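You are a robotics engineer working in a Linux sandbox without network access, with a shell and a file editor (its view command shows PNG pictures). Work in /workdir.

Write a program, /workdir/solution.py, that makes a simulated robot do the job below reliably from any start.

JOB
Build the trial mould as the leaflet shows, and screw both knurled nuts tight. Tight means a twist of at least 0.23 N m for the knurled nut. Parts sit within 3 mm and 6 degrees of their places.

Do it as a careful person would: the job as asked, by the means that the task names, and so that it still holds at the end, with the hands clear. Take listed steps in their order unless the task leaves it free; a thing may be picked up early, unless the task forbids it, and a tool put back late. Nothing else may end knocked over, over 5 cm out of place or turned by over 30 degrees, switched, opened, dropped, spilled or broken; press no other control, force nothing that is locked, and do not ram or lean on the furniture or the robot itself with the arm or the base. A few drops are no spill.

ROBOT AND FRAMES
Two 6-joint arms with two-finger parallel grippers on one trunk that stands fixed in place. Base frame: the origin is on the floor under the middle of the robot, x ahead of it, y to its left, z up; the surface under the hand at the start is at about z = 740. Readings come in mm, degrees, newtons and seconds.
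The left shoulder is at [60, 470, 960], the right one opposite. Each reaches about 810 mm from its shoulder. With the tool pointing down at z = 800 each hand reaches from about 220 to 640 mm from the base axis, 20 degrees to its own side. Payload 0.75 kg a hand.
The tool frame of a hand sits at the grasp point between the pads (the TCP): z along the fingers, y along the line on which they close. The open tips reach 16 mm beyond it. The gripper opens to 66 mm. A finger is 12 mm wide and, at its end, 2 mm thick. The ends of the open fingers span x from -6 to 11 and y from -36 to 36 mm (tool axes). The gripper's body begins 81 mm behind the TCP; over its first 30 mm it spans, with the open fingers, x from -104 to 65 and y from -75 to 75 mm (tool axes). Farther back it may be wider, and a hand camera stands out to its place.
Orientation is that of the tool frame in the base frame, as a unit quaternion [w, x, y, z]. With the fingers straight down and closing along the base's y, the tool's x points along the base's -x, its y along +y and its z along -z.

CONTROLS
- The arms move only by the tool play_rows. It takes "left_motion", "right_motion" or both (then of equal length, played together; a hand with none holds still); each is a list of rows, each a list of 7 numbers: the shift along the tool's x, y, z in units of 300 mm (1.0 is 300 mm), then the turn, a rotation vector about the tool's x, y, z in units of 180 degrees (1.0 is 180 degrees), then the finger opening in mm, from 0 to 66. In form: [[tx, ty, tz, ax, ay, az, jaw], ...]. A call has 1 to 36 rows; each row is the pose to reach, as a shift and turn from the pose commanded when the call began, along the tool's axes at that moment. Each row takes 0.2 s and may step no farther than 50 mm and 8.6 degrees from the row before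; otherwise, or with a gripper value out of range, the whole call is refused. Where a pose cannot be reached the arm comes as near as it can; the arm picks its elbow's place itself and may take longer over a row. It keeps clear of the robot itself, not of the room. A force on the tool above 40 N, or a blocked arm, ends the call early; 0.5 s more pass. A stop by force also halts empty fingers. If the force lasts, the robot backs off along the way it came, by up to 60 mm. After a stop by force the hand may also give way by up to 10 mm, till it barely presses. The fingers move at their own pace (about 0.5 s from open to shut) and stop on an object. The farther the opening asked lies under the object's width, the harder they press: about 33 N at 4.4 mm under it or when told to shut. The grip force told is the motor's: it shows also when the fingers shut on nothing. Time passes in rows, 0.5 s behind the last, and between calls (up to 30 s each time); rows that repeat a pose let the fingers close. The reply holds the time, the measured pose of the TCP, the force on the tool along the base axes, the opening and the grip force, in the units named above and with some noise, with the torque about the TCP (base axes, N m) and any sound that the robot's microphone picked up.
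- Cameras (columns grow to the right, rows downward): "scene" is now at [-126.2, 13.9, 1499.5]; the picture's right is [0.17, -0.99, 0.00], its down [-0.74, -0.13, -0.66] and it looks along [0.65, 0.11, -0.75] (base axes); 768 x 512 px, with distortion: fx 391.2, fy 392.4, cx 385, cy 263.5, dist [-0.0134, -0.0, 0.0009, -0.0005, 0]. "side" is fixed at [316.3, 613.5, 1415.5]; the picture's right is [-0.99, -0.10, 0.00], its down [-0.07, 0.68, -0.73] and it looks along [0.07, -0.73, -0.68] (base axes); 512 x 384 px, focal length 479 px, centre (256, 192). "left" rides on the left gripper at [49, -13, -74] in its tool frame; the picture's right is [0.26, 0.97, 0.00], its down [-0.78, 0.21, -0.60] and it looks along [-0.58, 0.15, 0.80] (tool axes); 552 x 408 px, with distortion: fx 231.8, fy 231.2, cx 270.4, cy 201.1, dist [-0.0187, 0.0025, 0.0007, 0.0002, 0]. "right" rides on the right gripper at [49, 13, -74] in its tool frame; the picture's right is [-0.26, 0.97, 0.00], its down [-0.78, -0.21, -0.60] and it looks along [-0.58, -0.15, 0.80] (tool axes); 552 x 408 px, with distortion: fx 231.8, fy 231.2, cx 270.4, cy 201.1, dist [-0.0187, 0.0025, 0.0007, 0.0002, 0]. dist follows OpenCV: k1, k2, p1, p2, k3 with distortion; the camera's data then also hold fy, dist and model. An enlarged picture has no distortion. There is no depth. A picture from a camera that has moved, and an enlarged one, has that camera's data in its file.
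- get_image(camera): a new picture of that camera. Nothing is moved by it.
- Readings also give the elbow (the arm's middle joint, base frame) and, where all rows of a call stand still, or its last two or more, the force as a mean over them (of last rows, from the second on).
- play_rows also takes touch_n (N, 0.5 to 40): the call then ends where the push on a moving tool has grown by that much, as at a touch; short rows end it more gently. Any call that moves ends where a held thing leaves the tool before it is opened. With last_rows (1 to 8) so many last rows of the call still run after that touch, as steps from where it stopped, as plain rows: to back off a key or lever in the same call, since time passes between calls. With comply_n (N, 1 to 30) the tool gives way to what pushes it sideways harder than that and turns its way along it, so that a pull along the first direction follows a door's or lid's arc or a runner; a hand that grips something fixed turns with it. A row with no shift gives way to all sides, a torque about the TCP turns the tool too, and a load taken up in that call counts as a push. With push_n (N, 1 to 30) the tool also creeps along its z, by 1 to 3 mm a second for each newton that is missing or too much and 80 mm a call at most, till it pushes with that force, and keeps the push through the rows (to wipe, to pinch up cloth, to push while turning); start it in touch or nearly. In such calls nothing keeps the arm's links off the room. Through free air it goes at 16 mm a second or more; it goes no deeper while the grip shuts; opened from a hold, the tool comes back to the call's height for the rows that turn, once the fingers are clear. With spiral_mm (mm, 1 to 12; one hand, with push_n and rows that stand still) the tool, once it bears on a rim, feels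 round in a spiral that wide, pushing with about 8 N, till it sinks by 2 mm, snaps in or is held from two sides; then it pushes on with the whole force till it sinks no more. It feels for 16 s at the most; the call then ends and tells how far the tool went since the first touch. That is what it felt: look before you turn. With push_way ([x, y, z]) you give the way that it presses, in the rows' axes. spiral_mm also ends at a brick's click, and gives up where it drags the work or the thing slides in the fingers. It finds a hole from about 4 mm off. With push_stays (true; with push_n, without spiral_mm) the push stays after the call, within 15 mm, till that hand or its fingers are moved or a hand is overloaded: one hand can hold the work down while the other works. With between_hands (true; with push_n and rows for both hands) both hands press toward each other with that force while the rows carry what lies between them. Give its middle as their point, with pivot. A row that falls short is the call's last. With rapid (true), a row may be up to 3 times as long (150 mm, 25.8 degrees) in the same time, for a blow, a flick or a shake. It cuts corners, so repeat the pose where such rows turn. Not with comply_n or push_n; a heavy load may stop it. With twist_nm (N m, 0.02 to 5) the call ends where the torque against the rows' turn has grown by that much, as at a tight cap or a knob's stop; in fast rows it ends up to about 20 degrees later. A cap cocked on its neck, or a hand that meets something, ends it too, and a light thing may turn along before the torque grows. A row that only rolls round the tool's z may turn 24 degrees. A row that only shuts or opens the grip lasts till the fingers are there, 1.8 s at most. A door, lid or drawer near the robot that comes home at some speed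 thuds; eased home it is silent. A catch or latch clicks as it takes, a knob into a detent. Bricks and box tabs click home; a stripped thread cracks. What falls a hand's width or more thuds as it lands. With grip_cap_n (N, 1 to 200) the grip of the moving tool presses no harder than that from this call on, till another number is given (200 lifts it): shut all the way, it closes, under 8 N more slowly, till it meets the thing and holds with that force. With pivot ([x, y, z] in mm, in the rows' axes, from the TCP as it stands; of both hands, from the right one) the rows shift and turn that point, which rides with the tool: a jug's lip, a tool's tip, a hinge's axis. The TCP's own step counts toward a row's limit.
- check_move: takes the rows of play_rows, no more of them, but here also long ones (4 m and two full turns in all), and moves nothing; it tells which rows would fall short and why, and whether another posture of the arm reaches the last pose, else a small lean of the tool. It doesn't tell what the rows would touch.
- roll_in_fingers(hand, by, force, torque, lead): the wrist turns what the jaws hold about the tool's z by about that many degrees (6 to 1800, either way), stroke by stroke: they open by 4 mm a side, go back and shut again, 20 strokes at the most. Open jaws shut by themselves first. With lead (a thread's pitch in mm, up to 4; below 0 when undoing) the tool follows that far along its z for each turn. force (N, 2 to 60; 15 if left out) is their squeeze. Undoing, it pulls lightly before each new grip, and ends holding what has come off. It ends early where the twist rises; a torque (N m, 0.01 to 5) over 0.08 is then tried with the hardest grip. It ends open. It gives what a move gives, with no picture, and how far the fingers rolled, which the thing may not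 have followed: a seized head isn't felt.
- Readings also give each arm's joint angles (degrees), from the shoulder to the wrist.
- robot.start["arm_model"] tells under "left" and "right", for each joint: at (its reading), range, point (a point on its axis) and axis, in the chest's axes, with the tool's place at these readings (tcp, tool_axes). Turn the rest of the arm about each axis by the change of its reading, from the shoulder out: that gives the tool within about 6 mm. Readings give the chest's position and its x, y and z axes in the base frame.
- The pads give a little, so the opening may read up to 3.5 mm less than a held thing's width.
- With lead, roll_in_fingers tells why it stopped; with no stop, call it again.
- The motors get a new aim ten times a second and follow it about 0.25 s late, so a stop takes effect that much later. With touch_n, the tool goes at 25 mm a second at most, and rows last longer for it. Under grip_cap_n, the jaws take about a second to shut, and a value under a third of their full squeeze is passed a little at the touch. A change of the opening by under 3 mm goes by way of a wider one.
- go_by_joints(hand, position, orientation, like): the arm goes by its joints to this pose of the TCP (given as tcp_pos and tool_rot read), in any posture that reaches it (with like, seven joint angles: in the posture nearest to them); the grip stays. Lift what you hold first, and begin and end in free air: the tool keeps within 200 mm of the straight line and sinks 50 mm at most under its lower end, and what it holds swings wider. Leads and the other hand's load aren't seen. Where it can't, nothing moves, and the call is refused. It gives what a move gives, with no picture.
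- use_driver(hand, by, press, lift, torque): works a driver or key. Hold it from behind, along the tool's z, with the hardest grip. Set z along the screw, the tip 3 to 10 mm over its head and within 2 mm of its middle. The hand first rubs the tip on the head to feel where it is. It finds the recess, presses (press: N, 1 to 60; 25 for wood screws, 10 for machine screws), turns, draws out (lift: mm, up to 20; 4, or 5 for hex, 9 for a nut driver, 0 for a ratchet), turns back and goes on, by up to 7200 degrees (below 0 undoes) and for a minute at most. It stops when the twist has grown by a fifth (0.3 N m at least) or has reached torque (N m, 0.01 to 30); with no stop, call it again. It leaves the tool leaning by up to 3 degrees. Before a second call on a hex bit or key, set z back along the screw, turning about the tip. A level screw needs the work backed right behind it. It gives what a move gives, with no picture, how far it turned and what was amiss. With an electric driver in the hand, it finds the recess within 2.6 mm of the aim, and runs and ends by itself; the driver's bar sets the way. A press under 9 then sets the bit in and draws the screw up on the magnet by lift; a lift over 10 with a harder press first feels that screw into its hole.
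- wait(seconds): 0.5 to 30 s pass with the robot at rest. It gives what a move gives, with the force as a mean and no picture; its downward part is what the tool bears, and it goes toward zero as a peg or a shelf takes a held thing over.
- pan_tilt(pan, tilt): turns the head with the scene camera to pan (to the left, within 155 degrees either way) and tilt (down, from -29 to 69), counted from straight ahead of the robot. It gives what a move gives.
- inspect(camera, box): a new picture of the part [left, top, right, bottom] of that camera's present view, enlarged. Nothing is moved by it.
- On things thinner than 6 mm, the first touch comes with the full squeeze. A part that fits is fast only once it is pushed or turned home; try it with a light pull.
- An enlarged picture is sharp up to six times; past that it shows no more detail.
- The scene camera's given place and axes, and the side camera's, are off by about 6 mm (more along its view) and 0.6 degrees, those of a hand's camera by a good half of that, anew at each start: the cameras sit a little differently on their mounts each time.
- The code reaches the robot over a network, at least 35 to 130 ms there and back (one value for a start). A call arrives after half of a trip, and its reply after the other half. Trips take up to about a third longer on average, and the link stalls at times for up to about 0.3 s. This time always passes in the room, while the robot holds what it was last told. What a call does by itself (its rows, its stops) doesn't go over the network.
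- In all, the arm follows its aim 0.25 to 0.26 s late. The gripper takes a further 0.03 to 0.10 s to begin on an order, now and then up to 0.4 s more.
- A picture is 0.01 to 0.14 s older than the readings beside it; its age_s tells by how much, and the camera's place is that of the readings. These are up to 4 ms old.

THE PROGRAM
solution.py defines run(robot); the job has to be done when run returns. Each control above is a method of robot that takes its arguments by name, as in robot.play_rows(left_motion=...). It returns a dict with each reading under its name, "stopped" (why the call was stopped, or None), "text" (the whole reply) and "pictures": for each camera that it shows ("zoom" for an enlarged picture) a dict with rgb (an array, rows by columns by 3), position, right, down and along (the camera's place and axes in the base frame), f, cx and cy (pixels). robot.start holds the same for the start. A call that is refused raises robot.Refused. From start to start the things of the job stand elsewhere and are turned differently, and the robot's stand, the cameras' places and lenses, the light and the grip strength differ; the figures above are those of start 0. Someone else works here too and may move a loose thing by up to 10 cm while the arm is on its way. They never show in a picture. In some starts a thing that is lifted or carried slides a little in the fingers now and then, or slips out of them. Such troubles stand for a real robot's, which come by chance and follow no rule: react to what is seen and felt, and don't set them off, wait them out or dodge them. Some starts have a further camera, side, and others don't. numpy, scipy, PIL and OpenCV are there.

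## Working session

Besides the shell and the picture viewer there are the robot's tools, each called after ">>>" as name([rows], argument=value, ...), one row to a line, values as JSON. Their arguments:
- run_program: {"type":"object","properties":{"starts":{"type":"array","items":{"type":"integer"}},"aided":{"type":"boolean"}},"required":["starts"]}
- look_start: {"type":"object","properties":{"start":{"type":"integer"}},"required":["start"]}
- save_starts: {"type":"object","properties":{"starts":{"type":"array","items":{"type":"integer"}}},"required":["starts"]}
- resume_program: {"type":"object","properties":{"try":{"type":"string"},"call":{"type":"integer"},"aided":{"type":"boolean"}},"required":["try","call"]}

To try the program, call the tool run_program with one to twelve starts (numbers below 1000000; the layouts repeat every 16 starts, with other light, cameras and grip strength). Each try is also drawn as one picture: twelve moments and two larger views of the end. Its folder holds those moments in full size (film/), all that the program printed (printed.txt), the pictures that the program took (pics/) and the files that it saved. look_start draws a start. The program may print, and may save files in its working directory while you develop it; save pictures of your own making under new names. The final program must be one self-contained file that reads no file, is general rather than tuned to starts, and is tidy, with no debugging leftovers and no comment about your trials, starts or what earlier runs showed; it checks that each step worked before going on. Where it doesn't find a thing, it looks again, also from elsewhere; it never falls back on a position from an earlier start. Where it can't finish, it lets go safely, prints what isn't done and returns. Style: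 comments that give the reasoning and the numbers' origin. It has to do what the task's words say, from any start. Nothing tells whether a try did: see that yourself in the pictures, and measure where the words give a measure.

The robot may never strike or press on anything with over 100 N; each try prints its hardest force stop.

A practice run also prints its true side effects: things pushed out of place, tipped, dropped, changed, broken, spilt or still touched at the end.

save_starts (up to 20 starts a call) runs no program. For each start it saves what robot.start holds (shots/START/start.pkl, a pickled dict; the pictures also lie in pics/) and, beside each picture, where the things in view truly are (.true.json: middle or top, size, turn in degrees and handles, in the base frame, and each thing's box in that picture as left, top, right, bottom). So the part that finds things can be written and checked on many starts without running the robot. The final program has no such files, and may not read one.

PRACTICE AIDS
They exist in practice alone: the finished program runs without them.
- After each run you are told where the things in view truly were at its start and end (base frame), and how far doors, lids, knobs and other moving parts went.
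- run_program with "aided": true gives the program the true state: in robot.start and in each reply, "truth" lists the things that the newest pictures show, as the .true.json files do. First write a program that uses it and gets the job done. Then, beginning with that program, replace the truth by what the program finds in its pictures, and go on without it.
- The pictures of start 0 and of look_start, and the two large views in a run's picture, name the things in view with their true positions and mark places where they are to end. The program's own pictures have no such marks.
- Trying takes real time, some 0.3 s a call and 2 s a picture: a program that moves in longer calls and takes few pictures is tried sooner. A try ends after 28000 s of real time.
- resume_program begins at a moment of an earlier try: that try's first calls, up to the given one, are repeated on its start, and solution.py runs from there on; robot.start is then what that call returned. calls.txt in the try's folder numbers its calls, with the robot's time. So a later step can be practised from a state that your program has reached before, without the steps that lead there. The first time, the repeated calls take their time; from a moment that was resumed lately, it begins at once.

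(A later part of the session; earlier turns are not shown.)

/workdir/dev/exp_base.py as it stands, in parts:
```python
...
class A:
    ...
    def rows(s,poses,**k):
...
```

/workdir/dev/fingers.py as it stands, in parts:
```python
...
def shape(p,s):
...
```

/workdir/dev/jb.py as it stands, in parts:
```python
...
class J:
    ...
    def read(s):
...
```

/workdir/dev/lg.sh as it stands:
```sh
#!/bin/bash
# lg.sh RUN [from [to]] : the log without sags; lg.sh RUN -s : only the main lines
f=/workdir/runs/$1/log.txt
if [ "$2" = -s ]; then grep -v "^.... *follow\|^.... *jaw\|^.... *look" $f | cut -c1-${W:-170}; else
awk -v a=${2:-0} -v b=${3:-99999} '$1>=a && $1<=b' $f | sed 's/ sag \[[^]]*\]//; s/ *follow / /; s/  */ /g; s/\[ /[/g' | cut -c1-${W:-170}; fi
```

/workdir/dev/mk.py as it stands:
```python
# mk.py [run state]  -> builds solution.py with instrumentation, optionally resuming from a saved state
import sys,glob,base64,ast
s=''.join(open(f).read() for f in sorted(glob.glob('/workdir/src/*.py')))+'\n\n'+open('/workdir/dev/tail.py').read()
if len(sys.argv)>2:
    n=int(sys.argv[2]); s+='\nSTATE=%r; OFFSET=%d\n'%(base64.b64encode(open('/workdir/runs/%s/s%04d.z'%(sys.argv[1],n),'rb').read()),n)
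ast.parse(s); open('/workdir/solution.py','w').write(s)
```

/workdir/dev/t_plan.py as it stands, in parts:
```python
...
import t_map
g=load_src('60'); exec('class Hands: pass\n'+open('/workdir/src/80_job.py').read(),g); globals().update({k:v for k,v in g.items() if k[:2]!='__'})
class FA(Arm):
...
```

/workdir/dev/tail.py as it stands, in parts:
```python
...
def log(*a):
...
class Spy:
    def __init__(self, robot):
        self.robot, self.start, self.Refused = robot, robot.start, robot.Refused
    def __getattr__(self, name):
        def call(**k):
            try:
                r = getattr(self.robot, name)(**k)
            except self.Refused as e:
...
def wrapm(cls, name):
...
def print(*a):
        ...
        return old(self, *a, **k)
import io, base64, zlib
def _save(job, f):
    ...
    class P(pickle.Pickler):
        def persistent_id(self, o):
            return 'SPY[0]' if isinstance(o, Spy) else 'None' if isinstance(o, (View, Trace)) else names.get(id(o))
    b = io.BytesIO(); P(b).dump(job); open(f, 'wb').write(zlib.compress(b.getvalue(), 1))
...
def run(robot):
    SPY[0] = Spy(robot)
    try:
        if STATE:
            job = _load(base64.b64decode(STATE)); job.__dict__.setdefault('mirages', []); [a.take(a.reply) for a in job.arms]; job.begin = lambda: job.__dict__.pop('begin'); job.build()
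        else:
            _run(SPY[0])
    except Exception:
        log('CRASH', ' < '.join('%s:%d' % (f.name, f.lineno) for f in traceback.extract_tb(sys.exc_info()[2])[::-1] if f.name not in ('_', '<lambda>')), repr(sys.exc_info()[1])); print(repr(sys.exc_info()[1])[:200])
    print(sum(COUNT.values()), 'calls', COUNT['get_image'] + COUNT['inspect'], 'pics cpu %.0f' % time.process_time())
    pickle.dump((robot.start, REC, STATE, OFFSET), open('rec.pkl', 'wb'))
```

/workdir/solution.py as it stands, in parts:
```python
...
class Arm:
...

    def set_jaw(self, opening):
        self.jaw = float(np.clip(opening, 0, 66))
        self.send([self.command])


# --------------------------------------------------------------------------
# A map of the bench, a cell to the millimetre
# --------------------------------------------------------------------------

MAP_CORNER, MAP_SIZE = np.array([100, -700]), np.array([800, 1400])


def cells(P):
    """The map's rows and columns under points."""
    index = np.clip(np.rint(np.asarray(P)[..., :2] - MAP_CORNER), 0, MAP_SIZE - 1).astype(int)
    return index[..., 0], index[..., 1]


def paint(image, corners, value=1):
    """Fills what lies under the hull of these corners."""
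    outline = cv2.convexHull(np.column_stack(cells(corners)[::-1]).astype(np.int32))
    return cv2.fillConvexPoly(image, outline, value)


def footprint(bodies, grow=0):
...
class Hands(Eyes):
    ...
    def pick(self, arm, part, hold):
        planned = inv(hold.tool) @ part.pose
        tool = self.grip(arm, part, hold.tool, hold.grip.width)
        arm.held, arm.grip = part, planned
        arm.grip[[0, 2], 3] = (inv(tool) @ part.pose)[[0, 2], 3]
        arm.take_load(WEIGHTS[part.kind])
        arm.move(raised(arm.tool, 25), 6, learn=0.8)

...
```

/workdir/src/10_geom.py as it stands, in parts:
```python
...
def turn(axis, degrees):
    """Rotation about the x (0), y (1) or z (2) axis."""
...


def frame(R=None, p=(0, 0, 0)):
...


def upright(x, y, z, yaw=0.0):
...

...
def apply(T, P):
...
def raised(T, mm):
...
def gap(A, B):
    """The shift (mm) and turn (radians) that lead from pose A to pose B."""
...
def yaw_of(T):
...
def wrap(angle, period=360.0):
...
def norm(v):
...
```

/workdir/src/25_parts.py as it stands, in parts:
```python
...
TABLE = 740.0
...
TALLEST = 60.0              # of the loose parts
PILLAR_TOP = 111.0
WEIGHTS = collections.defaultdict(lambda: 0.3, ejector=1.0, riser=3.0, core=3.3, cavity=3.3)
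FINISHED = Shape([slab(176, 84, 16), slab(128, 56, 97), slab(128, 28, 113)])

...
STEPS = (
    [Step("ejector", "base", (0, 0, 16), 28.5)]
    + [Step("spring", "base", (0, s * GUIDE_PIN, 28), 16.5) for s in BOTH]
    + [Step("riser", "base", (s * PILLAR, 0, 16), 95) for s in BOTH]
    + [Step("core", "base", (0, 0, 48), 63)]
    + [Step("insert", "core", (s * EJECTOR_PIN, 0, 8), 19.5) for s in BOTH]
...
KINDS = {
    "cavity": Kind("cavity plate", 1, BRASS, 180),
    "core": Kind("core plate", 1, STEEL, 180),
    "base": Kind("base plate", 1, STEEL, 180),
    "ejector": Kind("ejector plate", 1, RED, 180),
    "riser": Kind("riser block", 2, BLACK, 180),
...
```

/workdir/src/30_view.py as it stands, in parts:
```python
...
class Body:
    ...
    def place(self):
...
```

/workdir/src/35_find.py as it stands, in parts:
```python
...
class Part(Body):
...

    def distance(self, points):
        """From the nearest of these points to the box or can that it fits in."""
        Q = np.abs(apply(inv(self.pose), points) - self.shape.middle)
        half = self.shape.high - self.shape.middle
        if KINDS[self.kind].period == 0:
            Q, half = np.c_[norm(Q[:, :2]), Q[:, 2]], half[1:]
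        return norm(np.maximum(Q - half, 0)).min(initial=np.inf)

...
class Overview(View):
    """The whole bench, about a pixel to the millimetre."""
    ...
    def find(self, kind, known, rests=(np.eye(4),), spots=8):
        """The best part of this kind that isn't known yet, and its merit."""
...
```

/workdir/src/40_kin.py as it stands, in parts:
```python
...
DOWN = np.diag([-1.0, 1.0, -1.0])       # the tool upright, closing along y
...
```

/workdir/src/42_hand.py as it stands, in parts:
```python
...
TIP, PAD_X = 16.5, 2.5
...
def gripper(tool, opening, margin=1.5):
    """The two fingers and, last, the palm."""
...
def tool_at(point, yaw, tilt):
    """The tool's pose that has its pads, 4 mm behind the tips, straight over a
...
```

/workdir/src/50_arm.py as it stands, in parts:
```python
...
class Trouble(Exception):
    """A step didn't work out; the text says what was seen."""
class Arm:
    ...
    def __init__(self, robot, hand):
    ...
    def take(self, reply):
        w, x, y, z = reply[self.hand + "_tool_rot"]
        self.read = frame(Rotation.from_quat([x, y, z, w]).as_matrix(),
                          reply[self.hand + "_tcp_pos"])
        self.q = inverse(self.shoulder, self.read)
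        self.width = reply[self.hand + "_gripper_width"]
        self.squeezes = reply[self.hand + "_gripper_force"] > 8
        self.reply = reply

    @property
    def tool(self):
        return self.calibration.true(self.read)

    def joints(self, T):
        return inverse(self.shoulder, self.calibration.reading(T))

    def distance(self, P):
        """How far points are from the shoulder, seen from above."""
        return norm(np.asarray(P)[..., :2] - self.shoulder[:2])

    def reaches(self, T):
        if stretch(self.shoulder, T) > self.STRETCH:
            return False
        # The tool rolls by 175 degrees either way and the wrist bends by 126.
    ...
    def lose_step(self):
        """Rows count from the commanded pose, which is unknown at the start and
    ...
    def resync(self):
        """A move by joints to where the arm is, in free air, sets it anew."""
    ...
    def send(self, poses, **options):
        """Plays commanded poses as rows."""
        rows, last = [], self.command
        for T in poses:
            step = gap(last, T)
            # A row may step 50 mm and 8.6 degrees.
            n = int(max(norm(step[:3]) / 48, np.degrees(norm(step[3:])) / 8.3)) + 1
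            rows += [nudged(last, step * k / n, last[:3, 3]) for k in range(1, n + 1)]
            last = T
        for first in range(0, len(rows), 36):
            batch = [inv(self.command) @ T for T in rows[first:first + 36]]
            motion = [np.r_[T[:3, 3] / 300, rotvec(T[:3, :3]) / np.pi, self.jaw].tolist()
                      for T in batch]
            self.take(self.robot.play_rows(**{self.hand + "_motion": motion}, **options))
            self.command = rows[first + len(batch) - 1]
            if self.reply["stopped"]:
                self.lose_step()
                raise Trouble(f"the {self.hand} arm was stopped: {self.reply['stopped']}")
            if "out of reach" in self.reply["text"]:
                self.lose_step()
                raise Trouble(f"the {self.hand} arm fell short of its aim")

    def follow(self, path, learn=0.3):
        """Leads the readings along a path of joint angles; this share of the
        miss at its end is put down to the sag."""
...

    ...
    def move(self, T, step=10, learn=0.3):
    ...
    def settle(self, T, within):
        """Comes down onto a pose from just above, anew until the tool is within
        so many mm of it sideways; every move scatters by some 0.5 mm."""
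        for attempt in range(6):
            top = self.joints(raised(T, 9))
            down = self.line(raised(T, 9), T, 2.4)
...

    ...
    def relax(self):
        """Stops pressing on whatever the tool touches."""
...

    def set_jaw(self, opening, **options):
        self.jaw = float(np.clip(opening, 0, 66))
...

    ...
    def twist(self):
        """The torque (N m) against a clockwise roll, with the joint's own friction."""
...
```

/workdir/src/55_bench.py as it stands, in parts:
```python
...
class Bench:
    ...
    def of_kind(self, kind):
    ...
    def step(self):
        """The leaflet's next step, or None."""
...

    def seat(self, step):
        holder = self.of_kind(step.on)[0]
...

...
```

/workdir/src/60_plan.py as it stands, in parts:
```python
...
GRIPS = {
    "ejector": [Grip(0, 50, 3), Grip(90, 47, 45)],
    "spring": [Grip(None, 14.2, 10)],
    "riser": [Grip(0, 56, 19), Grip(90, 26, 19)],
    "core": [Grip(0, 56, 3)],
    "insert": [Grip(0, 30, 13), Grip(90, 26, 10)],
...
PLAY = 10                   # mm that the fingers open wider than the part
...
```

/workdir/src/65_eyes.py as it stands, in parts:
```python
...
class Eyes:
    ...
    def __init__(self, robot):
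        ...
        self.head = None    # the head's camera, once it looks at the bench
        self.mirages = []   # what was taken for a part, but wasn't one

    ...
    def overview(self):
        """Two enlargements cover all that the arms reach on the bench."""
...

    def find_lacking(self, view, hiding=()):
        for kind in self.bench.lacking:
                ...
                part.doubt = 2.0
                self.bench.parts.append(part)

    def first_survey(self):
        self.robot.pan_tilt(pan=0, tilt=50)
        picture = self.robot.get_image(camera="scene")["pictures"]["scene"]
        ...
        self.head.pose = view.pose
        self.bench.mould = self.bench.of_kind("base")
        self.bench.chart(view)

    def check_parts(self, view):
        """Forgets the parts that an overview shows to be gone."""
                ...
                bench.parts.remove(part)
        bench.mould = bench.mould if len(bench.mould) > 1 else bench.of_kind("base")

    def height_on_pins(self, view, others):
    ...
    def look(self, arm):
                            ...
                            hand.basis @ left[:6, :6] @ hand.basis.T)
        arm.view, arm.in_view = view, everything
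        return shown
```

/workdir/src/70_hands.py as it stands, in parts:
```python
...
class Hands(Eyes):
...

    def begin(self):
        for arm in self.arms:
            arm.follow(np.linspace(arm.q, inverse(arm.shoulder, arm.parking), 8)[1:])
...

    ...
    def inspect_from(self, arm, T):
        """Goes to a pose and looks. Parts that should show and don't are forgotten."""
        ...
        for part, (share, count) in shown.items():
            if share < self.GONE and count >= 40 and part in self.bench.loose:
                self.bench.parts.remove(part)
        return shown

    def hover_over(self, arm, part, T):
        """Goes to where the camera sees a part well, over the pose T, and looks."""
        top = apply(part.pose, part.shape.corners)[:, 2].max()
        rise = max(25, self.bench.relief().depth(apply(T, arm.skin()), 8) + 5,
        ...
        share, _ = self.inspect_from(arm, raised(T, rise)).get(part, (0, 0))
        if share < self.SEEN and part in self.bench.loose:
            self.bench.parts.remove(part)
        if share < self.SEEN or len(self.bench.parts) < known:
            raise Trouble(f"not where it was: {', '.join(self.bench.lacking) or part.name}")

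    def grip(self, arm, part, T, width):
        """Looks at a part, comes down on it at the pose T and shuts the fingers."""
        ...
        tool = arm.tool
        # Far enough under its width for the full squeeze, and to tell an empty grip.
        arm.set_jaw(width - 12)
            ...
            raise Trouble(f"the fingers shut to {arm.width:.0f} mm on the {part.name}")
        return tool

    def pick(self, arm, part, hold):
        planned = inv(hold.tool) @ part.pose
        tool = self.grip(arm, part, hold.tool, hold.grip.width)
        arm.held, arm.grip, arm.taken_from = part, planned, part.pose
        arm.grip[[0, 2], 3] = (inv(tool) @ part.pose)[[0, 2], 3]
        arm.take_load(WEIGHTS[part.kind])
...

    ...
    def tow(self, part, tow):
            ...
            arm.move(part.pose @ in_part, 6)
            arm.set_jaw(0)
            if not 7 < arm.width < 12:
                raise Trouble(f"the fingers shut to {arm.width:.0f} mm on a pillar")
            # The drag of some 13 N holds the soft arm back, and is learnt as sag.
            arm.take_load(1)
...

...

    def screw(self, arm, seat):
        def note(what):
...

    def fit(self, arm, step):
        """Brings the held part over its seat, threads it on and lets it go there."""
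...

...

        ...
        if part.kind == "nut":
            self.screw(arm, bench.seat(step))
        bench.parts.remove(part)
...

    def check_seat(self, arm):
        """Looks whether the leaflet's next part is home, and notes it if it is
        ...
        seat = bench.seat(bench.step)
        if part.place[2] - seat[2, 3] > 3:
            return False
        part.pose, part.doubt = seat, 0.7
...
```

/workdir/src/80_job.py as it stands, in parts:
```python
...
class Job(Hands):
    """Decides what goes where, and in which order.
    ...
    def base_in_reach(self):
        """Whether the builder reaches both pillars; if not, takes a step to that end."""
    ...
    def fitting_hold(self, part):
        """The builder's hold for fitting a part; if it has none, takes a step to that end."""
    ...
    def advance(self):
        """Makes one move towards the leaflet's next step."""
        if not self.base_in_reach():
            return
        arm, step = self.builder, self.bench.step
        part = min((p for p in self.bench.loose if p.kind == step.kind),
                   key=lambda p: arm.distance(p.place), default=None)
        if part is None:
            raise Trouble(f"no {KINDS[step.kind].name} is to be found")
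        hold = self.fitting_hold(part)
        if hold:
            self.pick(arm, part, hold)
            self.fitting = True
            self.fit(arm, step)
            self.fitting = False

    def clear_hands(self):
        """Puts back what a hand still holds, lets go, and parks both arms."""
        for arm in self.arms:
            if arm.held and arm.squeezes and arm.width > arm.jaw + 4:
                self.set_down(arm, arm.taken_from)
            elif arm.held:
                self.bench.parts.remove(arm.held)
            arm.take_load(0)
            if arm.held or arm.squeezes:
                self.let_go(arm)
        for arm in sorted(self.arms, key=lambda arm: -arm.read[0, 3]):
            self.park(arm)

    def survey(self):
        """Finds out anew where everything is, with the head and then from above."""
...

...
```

```bash
cd /workdir; python - <<'E'
import re
def sub(f,a,b):
    s=open(f).read(); assert s.count(a)==1,(f,a,s.count(a)); open(f,'w').write(s.replace(a,b))
def between(f,a,b,new):
    s=open(f).read(); i=s.index(a); j=s.index(b,i); open(f,'w').write(s[:i]+new+s[j:])
A='src/50_arm.py'; H='src/70_hands.py'; J='src/80_job.py'; Y='src/65_eyes.py'
between(A,'            self.take(self.robot.play_rows(','    def follow(','''            try:
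                self.take(self.robot.play_rows(**{self.hand + "_motion": motion}, **options))
            except self.robot.Refused as refusal:
                raise Trouble(f"a move of the {self.hand} arm was refused: {refusal}")
            self.command = rows[first + len(batch) - 1]
            if self.reply["stopped"] or "out of reach" in self.reply["text"]:
                self.lose_step()
                raise Trouble(f"the {self.hand} arm {self.reply['stopped'] or 'fell short'}")

''')
sub(A,'''        for attempt in range(6):
            top =''','''        if not self.in_step:
            self.move(raised(T, 25))
            self.resync()
        for attempt in range(6):
            top =''')
between(A,'    def set_jaw(','    @property\n    def twist','''    def set_jaw(self, opening):
        self.jaw = float(np.clip(opening, 0, 66))
        self.send([self.command])

    def shut_on(self, name, width):
        """Far enough under the width for the full squeeze, and to tell an empty
        grip. The pads give by up to 3.5 mm."""
        self.set_jaw(width - 12)
        if not -4.5 < self.width - width < 2:
            raise Trouble(f"the fingers shut to {self.width:.0f} mm on the {name}")

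    def roll(self, degrees, **options):
        """Turns the last joint alone, clockwise from above if the tool points
        down. Returns whether it got there, rather than being stopped by twist."""
        n = int(abs(degrees) / 8) + 1
        try:
            self.send([self.command @ upright(0, 0, 0, degrees * k / n)
                       for k in range(1, n + 1)], **options)
        except Trouble:
            if "torque grew" not in str(self.reply["stopped"]):
                raise
        return not self.reply["stopped"]

''')
s=open(A).read(); i=s.index('\n    @property\n    def lag'); open(A,'w').write(s[:i])
between(H,'''        # Far enough under its width''','''        return tool

    def pick''','''        arm.shut_on(part.name, width)
''')
sub(H,'''        arm.held, arm.grip, arm.taken_from = part, planned, part.pose
''','''        arm.held, arm.grip = part, planned
        if part.on_table:
            arm.taken_from = part.pose
''')
sub(H,'''            arm.set_jaw(0)
            if not 7 < arm.width < 12:
                raise Trouble(f"the fingers shut to {arm.width:.0f} mm on a pillar")
''','''            arm.shut_on("pillar", 9.8)
''')
between(H,'    def screw(','    def fit(','''    def screw(self, arm, step):
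        """Turns the nut that rests on its thread down and tight, stroke by stroke.

        It has 7.6 mm to go at 1.25 mm a turn, which makes eight strokes. A light
        grip walks off the knurl, so each stroke has the full squeeze.
        """
        width, idle = GRIPS["nut"][0].width, []
        for stroke in range(14):
            # The tips keep 4 mm over the ring; the nut draws them down bit by bit.
            T = frame(turn(2, yaw_of(arm.tool) + 180) @ DOWN,
                      self.bench.seat(step)[:3, 3] + (0, 0, TIP + 4))
            if stroke == 0 or norm(gap(arm.tool, T)[:3]) > 2:
                arm.settle(T, 1.0)
            arm.roll(-150 - arm.q[5])
            arm.shut_on("knurled nut", width)
            if arm.roll(290, twist_nm=0.15):
                idle.append(arm.twist)
                arm.relax()
            elif self.tighten(arm, np.median(idle or [0.15])):
                self.tight.append(step)
            arm.set_jaw(width + PLAY)
            if step in self.tight:
                return
        raise Trouble("a knurled nut turns without getting tight")

    def tighten(self, arm, idle):
        """Turns on in small steps till the twist is TIGHT above the idle one, which
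        is the joint's friction. It rises by only 0.007 N m a degree, and a reading
        scatters by 0.04, so three are taken together."""
        twists = [0, 0]
        while arm.q[5] < 165 and len(twists) < 60:
            arm.roll(1.5)
            twists.append(arm.twist - idle)
            if np.mean(twists[-3:]) > TIGHT:
                return True
        return False

''')
sub(H,'self.screw(arm, bench.seat(step))','self.screw(arm, step)')
sub(H,'''        bench.parts.remove(part)
        bench.mould[0].doubt = 1.0
        arm.move(raised(arm.tool, 35), 8, learn=0)
        if not self.check_seat(arm):
            raise Trouble(f"the {part.name} isn't seen on its seat")
''','''        self.withdraw(arm, part)

    def withdraw(self, arm, part):
        """Lifts the open hand off a fitted part, and sees that it is home."""
        self.bench.parts.remove(part)
        self.bench.mould[0].doubt = 1.0
        arm.move(raised(arm.tool, 35), 8, learn=0)
        if not self.check_seat(arm):
            raise Trouble(f"the {part.name} isn't seen on its seat")
''')
sub(H,'''        if part.place[2] - seat[2, 3] > 3:
''','''        if part.place[2] - seat[2, 3] > 3 or part.kind == "nut" and bench.step not in self.tight:
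''')
sub(H,'''    def begin(self):
''','''    def __init__(self, robot):
        super().__init__(robot)
        self.tight = []     # the steps whose nuts have been felt to be tight

    def begin(self):
''')
sub(H,'''            if share < self.GONE and count >= 40 and part in self.bench.loose:
                self.bench.parts.remove(part)
''','''            if share < self.GONE and count >= 40 and part in self.bench.loose:
                self.forget(part)
''')
sub(H,'''        if share < self.SEEN and part in self.bench.loose:
            self.bench.parts.remove(part)
''','''        if share < self.SEEN and part in self.bench.loose:
            self.forget(part)
''')
sub('src/25_parts.py','''PILLAR_TOP = 111.0
''','''PILLAR_TOP = 111.0
TIGHT = 0.35                # N m: half as much again as the 0.23 asked
''')
sub('src/35_find.py','''    def distance(self, points):''','''    @property
    def on_table(self):
        return apply(self.pose, self.shape.corners)[:, 2].min() < TABLE + 5

    def distance(self, points):''')
between(Y,'    def find_lacking(','    def first_survey','''    def forget(self, part):
        self.bench.parts.remove(part)
        self.mirages.append(part)

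    def find_lacking(self, view, hiding=()):
        for kind in self.bench.lacking:
            known = self.bench.parts + list(hiding)
            merit, part = view.find(kind, known)
            if merit and any(m.kind == kind and norm(m.place - part.place) < 4
                             for m in self.mirages):
                merit, part = view.find(kind, known + [part])
            if merit > self.FOUND:
                part.doubt = 2.0
                self.bench.parts.append(part)

''')
sub(Y,"self.mirages = []   # what was taken for a part, but wasn't one","self.mirages = []   # parts that a hand's camera didn't find at their places")
sub(Y,"        arm.view, arm.in_view = view, everything","        arm.picture, arm.view, arm.in_view = picture, view, everything")
between(J,'''        part = min((p for p in self.bench.loose if p.kind == step.kind),''','    def clear_hands','''        part = min((p for p in self.bench.loose if p.kind == step.kind),
                   key=lambda p: (p.on_table, arm.distance(p.place)), default=None)
        if part is None:
            raise Trouble(f"no {KINDS[step.kind].name} is to be found")
        if part.kind == "nut" and norm(part.place - self.bench.seat(step)[:3, 3]) < 10:
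            # It may have taken its thread, so it mustn't be lifted.
            self.fitting = True
            self.look_at_seat()
            self.screw(arm, step)
            self.withdraw(arm, part)
        elif hold := self.fitting_hold(part):
            self.pick(arm, part, hold)
            self.fitting = True
            self.fit(arm, step)
        self.fitting = False

    def look_at_seat(self):
        seat = self.bench.seat(self.bench.step)
        self.builder.jaw = 38.0
        self.inspect_from(self.builder, tool_at(np.r_[seat[:2, 3], TABLE + PILLAR_TOP + 18],
                                                wrap(yaw_of(seat), 180), 0))

''')
s=open(J).read(); i=s.index('    def survey(self)')
open(J,'w').write(s[:i]+'''    def search(self):
        """Looks for lacking parts with the hands' cameras, from several sides. At
        this height they show a pixel to the millimetre, like the head's overview."""
        for yaw, arm in itertools.product((0, -60, 60), self.arms):
            if self.bench.step_lacks:
                arm.jaw = 66.0
                self.inspect_from(arm, tool_at(np.array([400, arm.side * (170 + yaw), TABLE + 150]),
                                               yaw * arm.side, 0))
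                self.find_lacking(Overview(arm.picture, arm.view.pose), gripper(arm.tool, 66))
        if self.bench.step_lacks:
            self.mirages.clear()

    def survey(self):
        """Finds out anew where everything is, with the head and then from above."""
        bench = self.bench
        self.clear_hands()
        view = self.overview()
        self.check_parts(view)
        if self.fitting and bench.step.kind in bench.lacking:
            self.look_at_seat()
            self.check_seat(self.builder)
        self.fitting = False
        self.find_lacking(view)
        self.search()

    def build(self):
        """Goes on till the leaflet is through, or one of its steps has failed five
        times. A build takes some 35 moves; three times as many mean going round."""
        self.begin()
        troubles, surveyed = collections.Counter(), []
        for _ in range(100):
            try:
                if surveyed != self.bench.lacking or self.bench.step_lacks:
                    self.survey()
                    surveyed = self.bench.lacking
                if self.bench.step is None:
                    return
                self.advance()
            except Trouble as trouble:
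                print(f"Looking again: {trouble}.")
                troubles[self.bench.step] += 1
                surveyed = None
                if troubles[self.bench.step] == 5:
                    return

    def finish(self):
        for _ in range(3):
            try:
                self.clear_hands()
                break
            except Trouble as trouble:
                print(f"While clearing the hands: {trouble}.")
        left = [KINDS[step.kind].name for step in STEPS[max(0, len(self.bench.mould) - 1):]]
        print(f"Not fitted: {', '.join(left)}." if left else "The mould is built, its nuts tight.")


def run(robot):
    job = Job(robot)
    try:
        job.build()
    finally:
        job.finish()
''')
sub('src/55_bench.py','''    def seat(self, step):''','''    @property
    def step_lacks(self):
        """Whether the base, or the part for the next step, has yet to be found."""
        kinds = [part.kind for part in self.loose]
        return not self.mould or self.step is not None and self.step.kind not in kinds

    def seat(self, step):''')
sub(J,'''        if not self.base_in_reach():
            return
        arm, step''','''        if self.bench.step_lacks:
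            raise Trouble(f"not to be found: {', '.join(self.bench.lacking)}")
        if not self.base_in_reach():
            return
        arm, step''')
sub(J,'''                   key=lambda p: (p.on_table, arm.distance(p.place)), default=None)
        if part is None:
            raise Trouble(f"no {KINDS[step.kind].name} is to be found")
''','''                   key=lambda p: (p.on_table, arm.distance(p.place)))
''')
sub(Y,'''                self.bench.parts.append(part)

''','''                self.bench.parts.append(part)
        self.bench.mould = self.bench.mould or self.bench.of_kind("base")

''')
sub(Y,'''        self.bench.mould = self.bench.of_kind("base")
        self.bench.chart''','''        self.bench.chart''')
sub(Y,'''        bench.mould = bench.mould if len(bench.mould) > 1 else bench.of_kind("base")
''','''        bench.mould = [part for part in bench.mould if part in bench.parts]
''')
T='dev/tail.py'
sub(T,"job.__dict__.setdefault('mirages', []);","job.__dict__.setdefault('tight', []);")
sub(T,"job.build()\n        else","job.build(); job.finish()\n        else")
sub(T,"isinstance(o, (View, Trace)) else","isinstance(o, (View, Trace)) or isinstance(o, dict) and 'rgb' in o else")
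sub(T,"import io, base64","""@wrapm(Hands, 'tighten')
def _(old, self, arm, idle):
    n = len(REC); r = old(self, arm, idle)
    log('  TIGHTEN', r, 'idle %.2f' % idle, 'roll %.0f' % arm.q[5], ' '.join('%d' % (-100 * arm.read[:3, 2] @ x[2][arm.hand + '_wrist_torque']) for x in REC[n:])); return r
import io, base64""")
E
python dev/mk.py 018_start1 477; grep -n "lag" src/*.py | head
```

```text
src/35_find.py:42:                         flags=cv2.INTER_CUBIC, borderMode=cv2.BORDER_REPLICATE)
src/50_arm.py:14:    A soft joint rests at its command plus a sag, and lags by a band of friction
```

>>> resume_program(try="018_start1", call=477, aided=true)

```text
start 1: the program ran to its end; ended at 1288 s after 228 calls; force stops 0; side effects: none; picture: runs/022_start1/film.png
truly, at the start (base frame, mm): mould base plate middle [510.0, 38.0, 796.0], turned -72.0 degrees; ejector plate middle [323.0, 302.0, 770.0], turned 130.0 degrees; core plate middle [427.0, 258.0, 749.0], turned -98.0 degrees; cavity plate middle [533.0, 228.0, 750.0], turned -77.0 degrees; riser block middle [335.0, 182.0, 756.0], turned -68.0 degrees; return spring middle [292.0, -154.0, 750.0], turned -139.0 degrees; copper insert middle [395.0, -85.0, 750.0], turned -109.0 degrees; guide bush middle [599.0, -209.0, 753.0], turned 84.0 degrees; riser block middle [332.0, -217.0, 756.0], turned 30.0 degrees; return spring middle [388.0, 94.0, 750.0], turned 145.0 degrees; copper insert middle [484.0, -192.0, 750.0], turned -46.0 degrees; guide bush middle [281.0, 73.0, 753.0], turned 140.0 degrees; sprue bush middle [345.0, 63.0, 755.0], turned -110.0 degrees; locating ring middle [294.0, -57.0, 745.0], turned 23.0 degrees; knurled nut middle [463.0, -91.0, 748.0], turned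 -7.0 degrees; knurled nut middle [336.0, 9.0, 748.0], turned 16.0 degrees
truly, at the end (base frame, mm): mould base plate middle [452.0, 170.0, 796.0], turned -74.0 degrees; ejector plate middle [451.0, 169.0, 786.0], turned 107.0 degrees; core plate middle [452.0, 169.0, 797.0], turned -74.0 degrees; cavity plate middle [451.0, 169.0, 816.0], turned -74.0 degrees; riser block middle [437.0, 218.0, 772.0], turned -74.0 degrees; guide bush middle [466.0, 121.0, 823.0], turned 160.0 degrees; riser block middle [465.0, 122.0, 772.0], turned -74.0 degrees; return spring middle [436.0, 165.0, 778.0], turned 70.0 degrees; guide bush middle [437.0, 217.0, 823.0], turned 120.0 degrees; sprue bush middle [451.0, 168.0, 825.0], turned -132.0 degrees; locating ring middle [451.0, 168.0, 831.0], turned 10.0 degrees; knurled nut middle [466.0, 122.0, 844.0], turned 14.0 degrees; knurled nut middle [438.0, 218.0, 844.0], turned -24.0 degrees; blue hose middle [362.0, -395.0, 744.0]; blue coupler middle [471.0, -481.0, 748.0], turned -90.0 degrees; blue coupler middle [471.0, -416.0, 748.0], turned -90.0 degrees
The mould is built, its nuts tight.
228 calls 9 pics cpu 7
```

```bash
cd /workdir; W=260 dev/lg.sh 022_start1 -s | tail -22; python dev/mk.py
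```

```text
 477 PICK left nut tilt 0 at [342.1   1.7 764.5]
 483 FIT left nut
 489   sunk nut from [ 0.1  0.7 19.3] short 8.0 [-0.6  0.9  8.5 -0.3 -0.2 -0.4]
 556 play_rows {'twist_nm': 0.15} STOP stopped in row 21 (left hand): the torque grew by the amount asked; the commanded pose is now the measured one | left joints allow a turn about the tool's z of: [170.0, -170.0] / stopped in row 21 (left hand): the torque 
 582   TIGHTEN True idle 0.13 roll 39 28 27 32 34 36 37 38 38 43 44 39 35 31 18 26 18 24 25 15 25 17 40 42 50 47 54
 585   on pins 0.58 [0.2 1.1 0.6 1.8 1.1 0. ]
 585 CARRY nut to [330.   0.]
 585 PICK right nut tilt 0 at [470.4 -93.2 764.5]
 601 PICK left nut tilt 0 at [330.1  -0.8 764.5]
 610 FIT left nut
 618   sunk nut from [ 0.5 -0.2 19.5] short 8.0 [ 0.5 -0.2  8.8  0.2 -0.2  0. ]
 687 play_rows {'twist_nm': 0.15} STOP stopped in row 21 (left hand): the torque grew by the amount asked; the commanded pose is now the measured one | left joints allow a turn about the tool's z of: [170.0, -180.0] / stopped in row 21 (left hand): the torque 
 699   TIGHTEN True idle 0.09 roll 23 23 27 32 30 34 41 35 40 36 43 44 48
 702   on pins 0.61 [-0.9  0.6  0.8  0.1 -0.2 -0. ]
 705 PRINT The mould is built, its nuts tight.
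 705 PRINT 228 calls 9 pics cpu 7
```

>>> run_program(starts=[0,2,3,4,6,7], aided=true)

```text
start 0: the program ran to its end; ended at 1359 s after 768 calls; force stops 0; side effects: none; picture: runs/023_start0/film.png
truly, at the start (base frame, mm): mould base plate middle [492.0, -22.0, 796.0], turned -83.0 degrees; ejector plate middle [336.0, -62.0, 770.0], turned -94.0 degrees; core plate middle [432.0, 164.0, 749.0], turned -100.0 degrees; cavity plate middle [526.0, 196.0, 750.0], turned 91.0 degrees; riser block middle [296.0, 122.0, 756.0], turned -120.0 degrees; return spring middle [455.0, -141.0, 750.0], turned -136.0 degrees; copper insert middle [291.0, -178.0, 750.0], turned -56.0 degrees; guide bush middle [511.0, -315.0, 753.0], turned -64.0 degrees; riser block middle [285.0, 49.0, 756.0], turned 113.0 degrees; return spring middle [388.0, 7.0, 750.0], turned -142.0 degrees; copper insert middle [368.0, -142.0, 750.0], turned -51.0 degrees; guide bush middle [445.0, -219.0, 753.0], turned 61.0 degrees; sprue bush middle [513.0, -168.0, 755.0], turned -57.0 degrees; locating ring middle [348.0, -275.0, 745.0], turned -61.0 degrees; knurled nut middle [269.0, -41.0, 748.0], turned 1.0 degrees; knurled nut middle [498.0, -255.0, 748.0], turned 140.0 degrees
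truly, at the end (base frame, mm): mould base plate middle [443.0, -155.0, 796.0], turned -104.0 degrees; ejector plate middle [443.0, -155.0, 786.0], turned -104.0 degrees; core plate middle [442.0, -156.0, 797.0], turned -104.0 degrees; cavity plate middle [443.0, -156.0, 816.0], turned 76.0 degrees; riser block middle [431.0, -204.0, 772.0], turned -104.0 degrees; return spring middle [427.0, -152.0, 778.0], turned 164.0 degrees; copper insert middle [448.0, -136.0, 806.0], turned -104.0 degrees; guide bush middle [431.0, -204.0, 823.0], turned -5.0 degrees; riser block middle [455.0, -107.0, 772.0], turned 76.0 degrees; return spring middle [458.0, -160.0, 778.0], turned -126.0 degrees; copper insert middle [437.0, -176.0, 806.0], turned -104.0 degrees; guide bush middle [455.0, -107.0, 823.0], turned 116.0 degrees; sprue bush middle [443.0, -155.0, 825.0], turned -44.0 degrees; locating ring middle [443.0, -155.0, 831.0], turned 3.0 degrees; knurled nut middle [455.0, -107.0, 844.0], turned -7.0 degrees; knurled nut middle [431.0, -204.0, 844.0], turned 169.0 degrees
Looking again: the return spring isn't seen on its seat.
Looking again: the return spring isn't seen on its seat.
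Looking again: the return spring isn't seen on its seat.
Looking again: not where it was: cavity.
The mould is built, its nuts tight.
768 calls 114 pics cpu 82

start 2: the program ran to its end; ended at 1399 s after 783 calls; force stops 0; side effects: none; picture: runs/023_start2/film.png
truly, at the start (base frame, mm): mould base plate middle [540.0, -25.0, 796.0], turned -90.0 degrees; ejector plate middle [332.0, 214.0, 770.0], turned 178.0 degrees; core plate middle [487.0, 160.0, 749.0], turned -97.0 degrees; cavity plate middle [592.0, 153.0, 750.0], turned -82.0 degrees; riser block middle [571.0, -184.0, 756.0], turned -122.0 degrees; return spring middle [332.0, 79.0, 750.0], turned 50.0 degrees; copper insert middle [358.0, -287.0, 750.0], turned 72.0 degrees; guide bush middle [617.0, -97.0, 753.0], turned -94.0 degrees; riser block middle [401.0, 46.0, 756.0], turned 154.0 degrees; return spring middle [429.0, -230.0, 750.0], turned -132.0 degrees; copper insert middle [622.0, -281.0, 750.0], turned 40.0 degrees; guide bush middle [375.0, -73.0, 753.0], turned 26.0 degrees; sprue bush middle [459.0, 64.0, 755.0], turned -3.0 degrees; locating ring middle [400.0, -136.0, 745.0], turned 17.0 degrees; knurled nut middle [562.0, -265.0, 748.0], turned -149.0 degrees; knurled nut middle [339.0, -228.0, 748.0], turned -51.0 degrees
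truly, at the end (base frame, mm): mould base plate middle [458.0, -212.0, 796.0], turned -106.0 degrees; ejector plate middle [458.0, -212.0, 786.0], turned -106.0 degrees; core plate middle [459.0, -212.0, 797.0], turned -106.0 degrees; cavity plate middle [458.0, -212.0, 816.0], turned -106.0 degrees; riser block middle [472.0, -164.0, 772.0], turned -107.0 degrees; return spring middle [474.0, -217.0, 778.0], turned 94.0 degrees; copper insert middle [464.0, -192.0, 806.0], turned 74.0 degrees; guide bush middle [444.0, -260.0, 823.0], turned -39.0 degrees; riser block middle [444.0, -260.0, 772.0], turned -106.0 degrees; return spring middle [443.0, -207.0, 778.0], turned -99.0 degrees; copper insert middle [453.0, -232.0, 806.0], turned 74.0 degrees; guide bush middle [472.0, -164.0, 823.0], turned 50.0 degrees; sprue bush middle [459.0, -213.0, 825.0], turned 12.0 degrees; locating ring middle [459.0, -213.0, 831.0], turned 44.0 degrees; knurled nut middle [445.0, -260.0, 844.0], turned -125.0 degrees; knurled nut middle [472.0, -164.0, 844.0], turned -45.0 degrees
Looking again: not where it was: ring.
The mould is built, its nuts tight.
783 calls 97 pics cpu 69

start 3: the program ran to its end; ended at 1435 s after 791 calls; force stops 0; side effects: none; picture: runs/023_start3/film.png
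truly, at the start (base frame, mm): mould base plate middle [528.0, -23.0, 796.0], turned -92.0 degrees; ejector plate middle [360.0, 188.0, 770.0], turned 62.0 degrees; core plate middle [485.0, 167.0, 749.0], turned 97.0 degrees; cavity plate middle [591.0, 155.0, 750.0], turned -91.0 degrees; riser block middle [383.0, 92.0, 756.0], turned -36.0 degrees; return spring middle [574.0, -205.0, 750.0], turned -173.0 degrees; copper insert middle [328.0, 21.0, 750.0], turned 152.0 degrees; guide bush middle [383.0, -274.0, 753.0], turned 15.0 degrees; riser block middle [328.0, -105.0, 756.0], turned 0.0 degrees; return spring middle [512.0, -180.0, 750.0], turned -173.0 degrees; copper insert middle [472.0, -229.0, 750.0], turned -139.0 degrees; guide bush middle [381.0, 32.0, 753.0], turned -91.0 degrees; sprue bush middle [612.0, -90.0, 755.0], turned 122.0 degrees; locating ring middle [357.0, -195.0, 745.0], turned 113.0 degrees; knurled nut middle [436.0, -298.0, 748.0], turned 134.0 degrees; knurled nut middle [568.0, -153.0, 748.0], turned -99.0 degrees
truly, at the end (base frame, mm): mould base plate middle [467.0, -204.0, 796.0], turned -103.0 degrees; ejector plate middle [468.0, -204.0, 786.0], turned 77.0 degrees; core plate middle [468.0, -204.0, 797.0], turned 78.0 degrees; cavity plate middle [468.0, -205.0, 816.0], turned -102.0 degrees; riser block middle [457.0, -253.0, 772.0], turned 77.0 degrees; return spring middle [484.0, -208.0, 778.0], turned -145.0 degrees; copper insert middle [463.0, -224.0, 806.0], turned -102.0 degrees; guide bush middle [478.0, -156.0, 823.0], turned -18.0 degrees; riser block middle [479.0, -155.0, 772.0], turned 77.0 degrees; return spring middle [452.0, -201.0, 778.0], turned -138.0 degrees; copper insert middle [472.0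, -183.0, 806.0], turned -102.0 degrees; guide bush middle [457.0, -254.0, 823.0], turned -81.0 degrees; sprue bush middle [468.0, -205.0, 825.0], turned 88.0 degrees; locating ring middle [468.0, -206.0, 831.0], turned 53.0 degrees; knurled nut middle [478.0, -156.0, 844.0], turned 93.0 degrees; knurled nut middle [456.0, -253.0, 844.0], turned -115.0 degrees
Looking again: the right arm stopped in row 1 (right hand): the held thing left the tool; the commanded pose i
Looking again: the right arm stopped in row 3 (right hand): the held thing left the tool; the commanded pose i
Looking again: the right arm stopped in row 6 (right hand): the held thing left the tool; the commanded pose i
Looking again: not where it was: cavity.
The mould is built, its nuts tight.
791 calls 112 pics cpu 87

start 4: the program ran to its end; ended at 1437 s after 824 calls; force stops 0; side effects: none; picture: runs/023_start4/film.png
truly, at the start (base frame, mm): mould base plate middle [490.0, 25.0, 796.0], turned -90.0 degrees; ejector plate middle [288.0, 217.0, 770.0], turned 49.0 degrees; core plate middle [426.0, 198.0, 749.0], turned -71.0 degrees; cavity plate middle [530.0, 195.0, 750.0], turned -95.0 degrees; riser block middle [326.0, -215.0, 756.0], turned 79.0 degrees; return spring middle [305.0, -155.0, 750.0], turned 24.0 degrees; copper insert middle [321.0, -45.0, 750.0], turned 51.0 degrees; guide bush middle [383.0, 64.0, 753.0], turned 99.0 degrees; riser block middle [328.0, 116.0, 756.0], turned -101.0 degrees; return spring middle [379.0, -71.0, 750.0], turned -45.0 degrees; copper insert middle [278.0, 54.0, 750.0], turned 14.0 degrees; guide bush middle [308.0, -269.0, 753.0], turned 122.0 degrees; sprue bush middle [566.0, 17.0, 755.0], turned -16.0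 degrees; locating ring middle [476.0, -230.0, 745.0], turned 76.0 degrees; knurled nut middle [537.0, -145.0, 748.0], turned -47.0 degrees; knurled nut middle [481.0, -104.0, 748.0], turned -11.0 degrees
truly, at the end (base frame, mm): mould base plate middle [438.0, -152.0, 796.0], turned -95.0 degrees; ejector plate middle [438.0, -152.0, 786.0], turned -95.0 degrees; core plate middle [438.0, -152.0, 797.0], turned -95.0 degrees; cavity plate middle [438.0, -151.0, 816.0], turned -95.0 degrees; riser block middle [443.0, -102.0, 772.0], turned 84.0 degrees; return spring middle [422.0, -151.0, 778.0], turned 59.0 degrees; copper insert middle [441.0, -131.0, 806.0], turned 85.0 degrees; guide bush middle [433.0, -202.0, 823.0], turned 124.0 degrees; riser block middle [433.0, -202.0, 772.0], turned -96.0 degrees; return spring middle [453.0, -154.0, 778.0], turned 18.0 degrees; copper insert middle [436.0, -172.0, 806.0], turned 85.0 degrees; guide bush middle [442.0, -102.0, 823.0], turned 158.0 degrees; sprue bush middle [439.0, -152.0, 825.0], turned 5.0 degrees; locating ring middle [439.0, -152.0, 831.0], turned 142.0 degrees; knurled nut middle [433.0, -202.0, 844.0], turned -80.0 degrees; knurled nut middle [442.0, -102.0, 844.0], turned 0.0 degrees
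The mould is built, its nuts tight.
824 calls 96 pics cpu 73

start 6: the program ran to its end; ended at 1553 s after 858 calls; force stops 0; side effects: none; picture: runs/023_start6/film.png
truly, at the start (base frame, mm): mould base plate middle [571.0, 174.0, 796.0], turned 90.0 degrees; ejector plate middle [388.0, 382.0, 770.0], turned -90.0 degrees; core plate middle [481.0, 402.0, 749.0], turned -99.0 degrees; cavity plate middle [585.0, 377.0, 750.0], turned -79.0 degrees; riser block middle [360.0, 241.0, 756.0], turned -23.0 degrees; return spring middle [494.0, 208.0, 750.0], turned 53.0 degrees; copper insert middle [421.0, 280.0, 750.0], turned -45.0 degrees; guide bush middle [605.0, 37.0, 753.0], turned 39.0 degrees; riser block middle [315.0, 406.0, 756.0], turned -14.0 degrees; return spring middle [333.0, -93.0, 750.0], turned 65.0 degrees; copper insert middle [369.0, 161.0, 750.0], turned 67.0 degrees; guide bush middle [361.0, 66.0, 753.0], turned 49.0 degrees; sprue bush middle [460.0, -22.0, 755.0], turned 116.0 degrees; locating ring middle [445.0, 72.0, 745.0], turned -43.0 degrees; knurled nut middle [583.0, -43.0, 748.0], turned 21.0 degrees; knurled nut middle [527.0, 19.0, 748.0], turned 106.0 degrees
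truly, at the end (base frame, mm): mould base plate middle [512.0, 272.0, 796.0], turned 114.0 degrees; ejector plate middle [511.0, 271.0, 786.0], turned -65.0 degrees; core plate middle [511.0, 271.0, 797.0], turned -66.0 degrees; cavity plate middle [512.0, 271.0, 816.0], turned -65.0 degrees; riser block middle [533.0, 226.0, 772.0], turned -66.0 degrees; return spring middle [497.0, 265.0, 778.0], turned -34.0 degrees; copper insert middle [503.0, 290.0, 806.0], turned 114.0 degrees; guide bush middle [532.0, 226.0, 823.0], turned 29.0 degrees; riser block middle [491.0, 317.0, 772.0], turned -66.0 degrees; return spring middle [526.0, 278.0, 778.0], turned -1.0 degrees; copper insert middle [520.0, 251.0, 806.0], turned 114.0 degrees; guide bush middle [491.0, 317.0, 823.0], turned 108.0 degrees; sprue bush middle [511.0, 271.0, 825.0], turned 108.0 degrees; locating ring middle [511.0, 271.0, 831.0], turned -58.0 degrees; knurled nut middle [532.0, 226.0, 844.0], turned -8.0 degrees; knurled nut middle [491.0, 317.0, 844.0], turned 51.0 degrees
Looking again: the core plate stuck 4.2 mm short.
Looking again: the left arm stopped in row 3 (left hand): the held thing left the tool; the commanded pose is 
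The mould is built, its nuts tight.
858 calls 102 pics cpu 77

start 7: the program ran to its end; ended at 1559 s after 841 calls; force stops 0; side effects: none; picture: runs/023_start7/film.png
truly, at the start (base frame, mm): mould base plate middle [533.0, 28.0, 796.0], turned -86.0 degrees; ejector plate middle [364.0, 227.0, 770.0], turned -78.0 degrees; core plate middle [474.0, 224.0, 749.0], turned -97.0 degrees; cavity plate middle [591.0, 226.0, 750.0], turned -83.0 degrees; riser block middle [352.0, 137.0, 756.0], turned 66.0 degrees; return spring middle [609.0, -37.0, 750.0], turned 133.0 degrees; copper insert middle [380.0, 28.0, 750.0], turned 45.0 degrees; guide bush middle [432.0, 82.0, 753.0], turned -18.0 degrees; riser block middle [557.0, -126.0, 756.0], turned 115.0 degrees; return spring middle [421.0, 126.0, 750.0], turned -152.0 degrees; copper insert middle [507.0, -192.0, 750.0], turned -154.0 degrees; guide bush middle [455.0, -116.0, 753.0], turned 28.0 degrees; sprue bush middle [338.0, -242.0, 755.0], turned -122.0 degrees; locating ring middle [425.0, -259.0, 745.0], turned 39.0 degrees; knurled nut middle [502.0, -269.0, 748.0], turned 3.0 degrees; knurled nut middle [602.0, -198.0, 748.0], turned 115.0 degrees
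truly, at the end (base frame, mm): mould base plate middle [462.0, 186.0, 796.0], turned -76.0 degrees; ejector plate middle [462.0, 186.0, 786.0], turned -77.0 degrees; core plate middle [462.0, 186.0, 797.0], turned -76.0 degrees; cavity plate middle [462.0, 185.0, 816.0], turned -76.0 degrees; riser block middle [450.0, 234.0, 772.0], turned 103.0 degrees; return spring middle [477.0, 189.0, 778.0], turned -110.0 degrees; copper insert middle [457.0, 206.0, 806.0], turned 104.0 degrees; guide bush middle [450.0, 234.0, 823.0], turned -130.0 degrees; riser block middle [474.0, 137.0, 772.0], turned 104.0 degrees; return spring middle [446.0, 182.0, 778.0], turned 122.0 degrees; copper insert middle [467.0, 165.0, 806.0], turned -76.0 degrees; guide bush middle [474.0, 137.0, 823.0], turned 24.0 degrees; sprue bush middle [462.0, 185.0, 825.0], turned -110.0 degrees; locating ring middle [461.0, 185.0, 831.0], turned 58.0 degrees; knurled nut middle [474.0, 137.0, 844.0], turned -17.0 degrees; knurled nut middle [450.0, 235.0, 844.0], turned 76.0 degrees
Looking again: the return spring isn't seen on its seat.
The mould is built, its nuts tight.
841 calls 105 pics cpu 73
```

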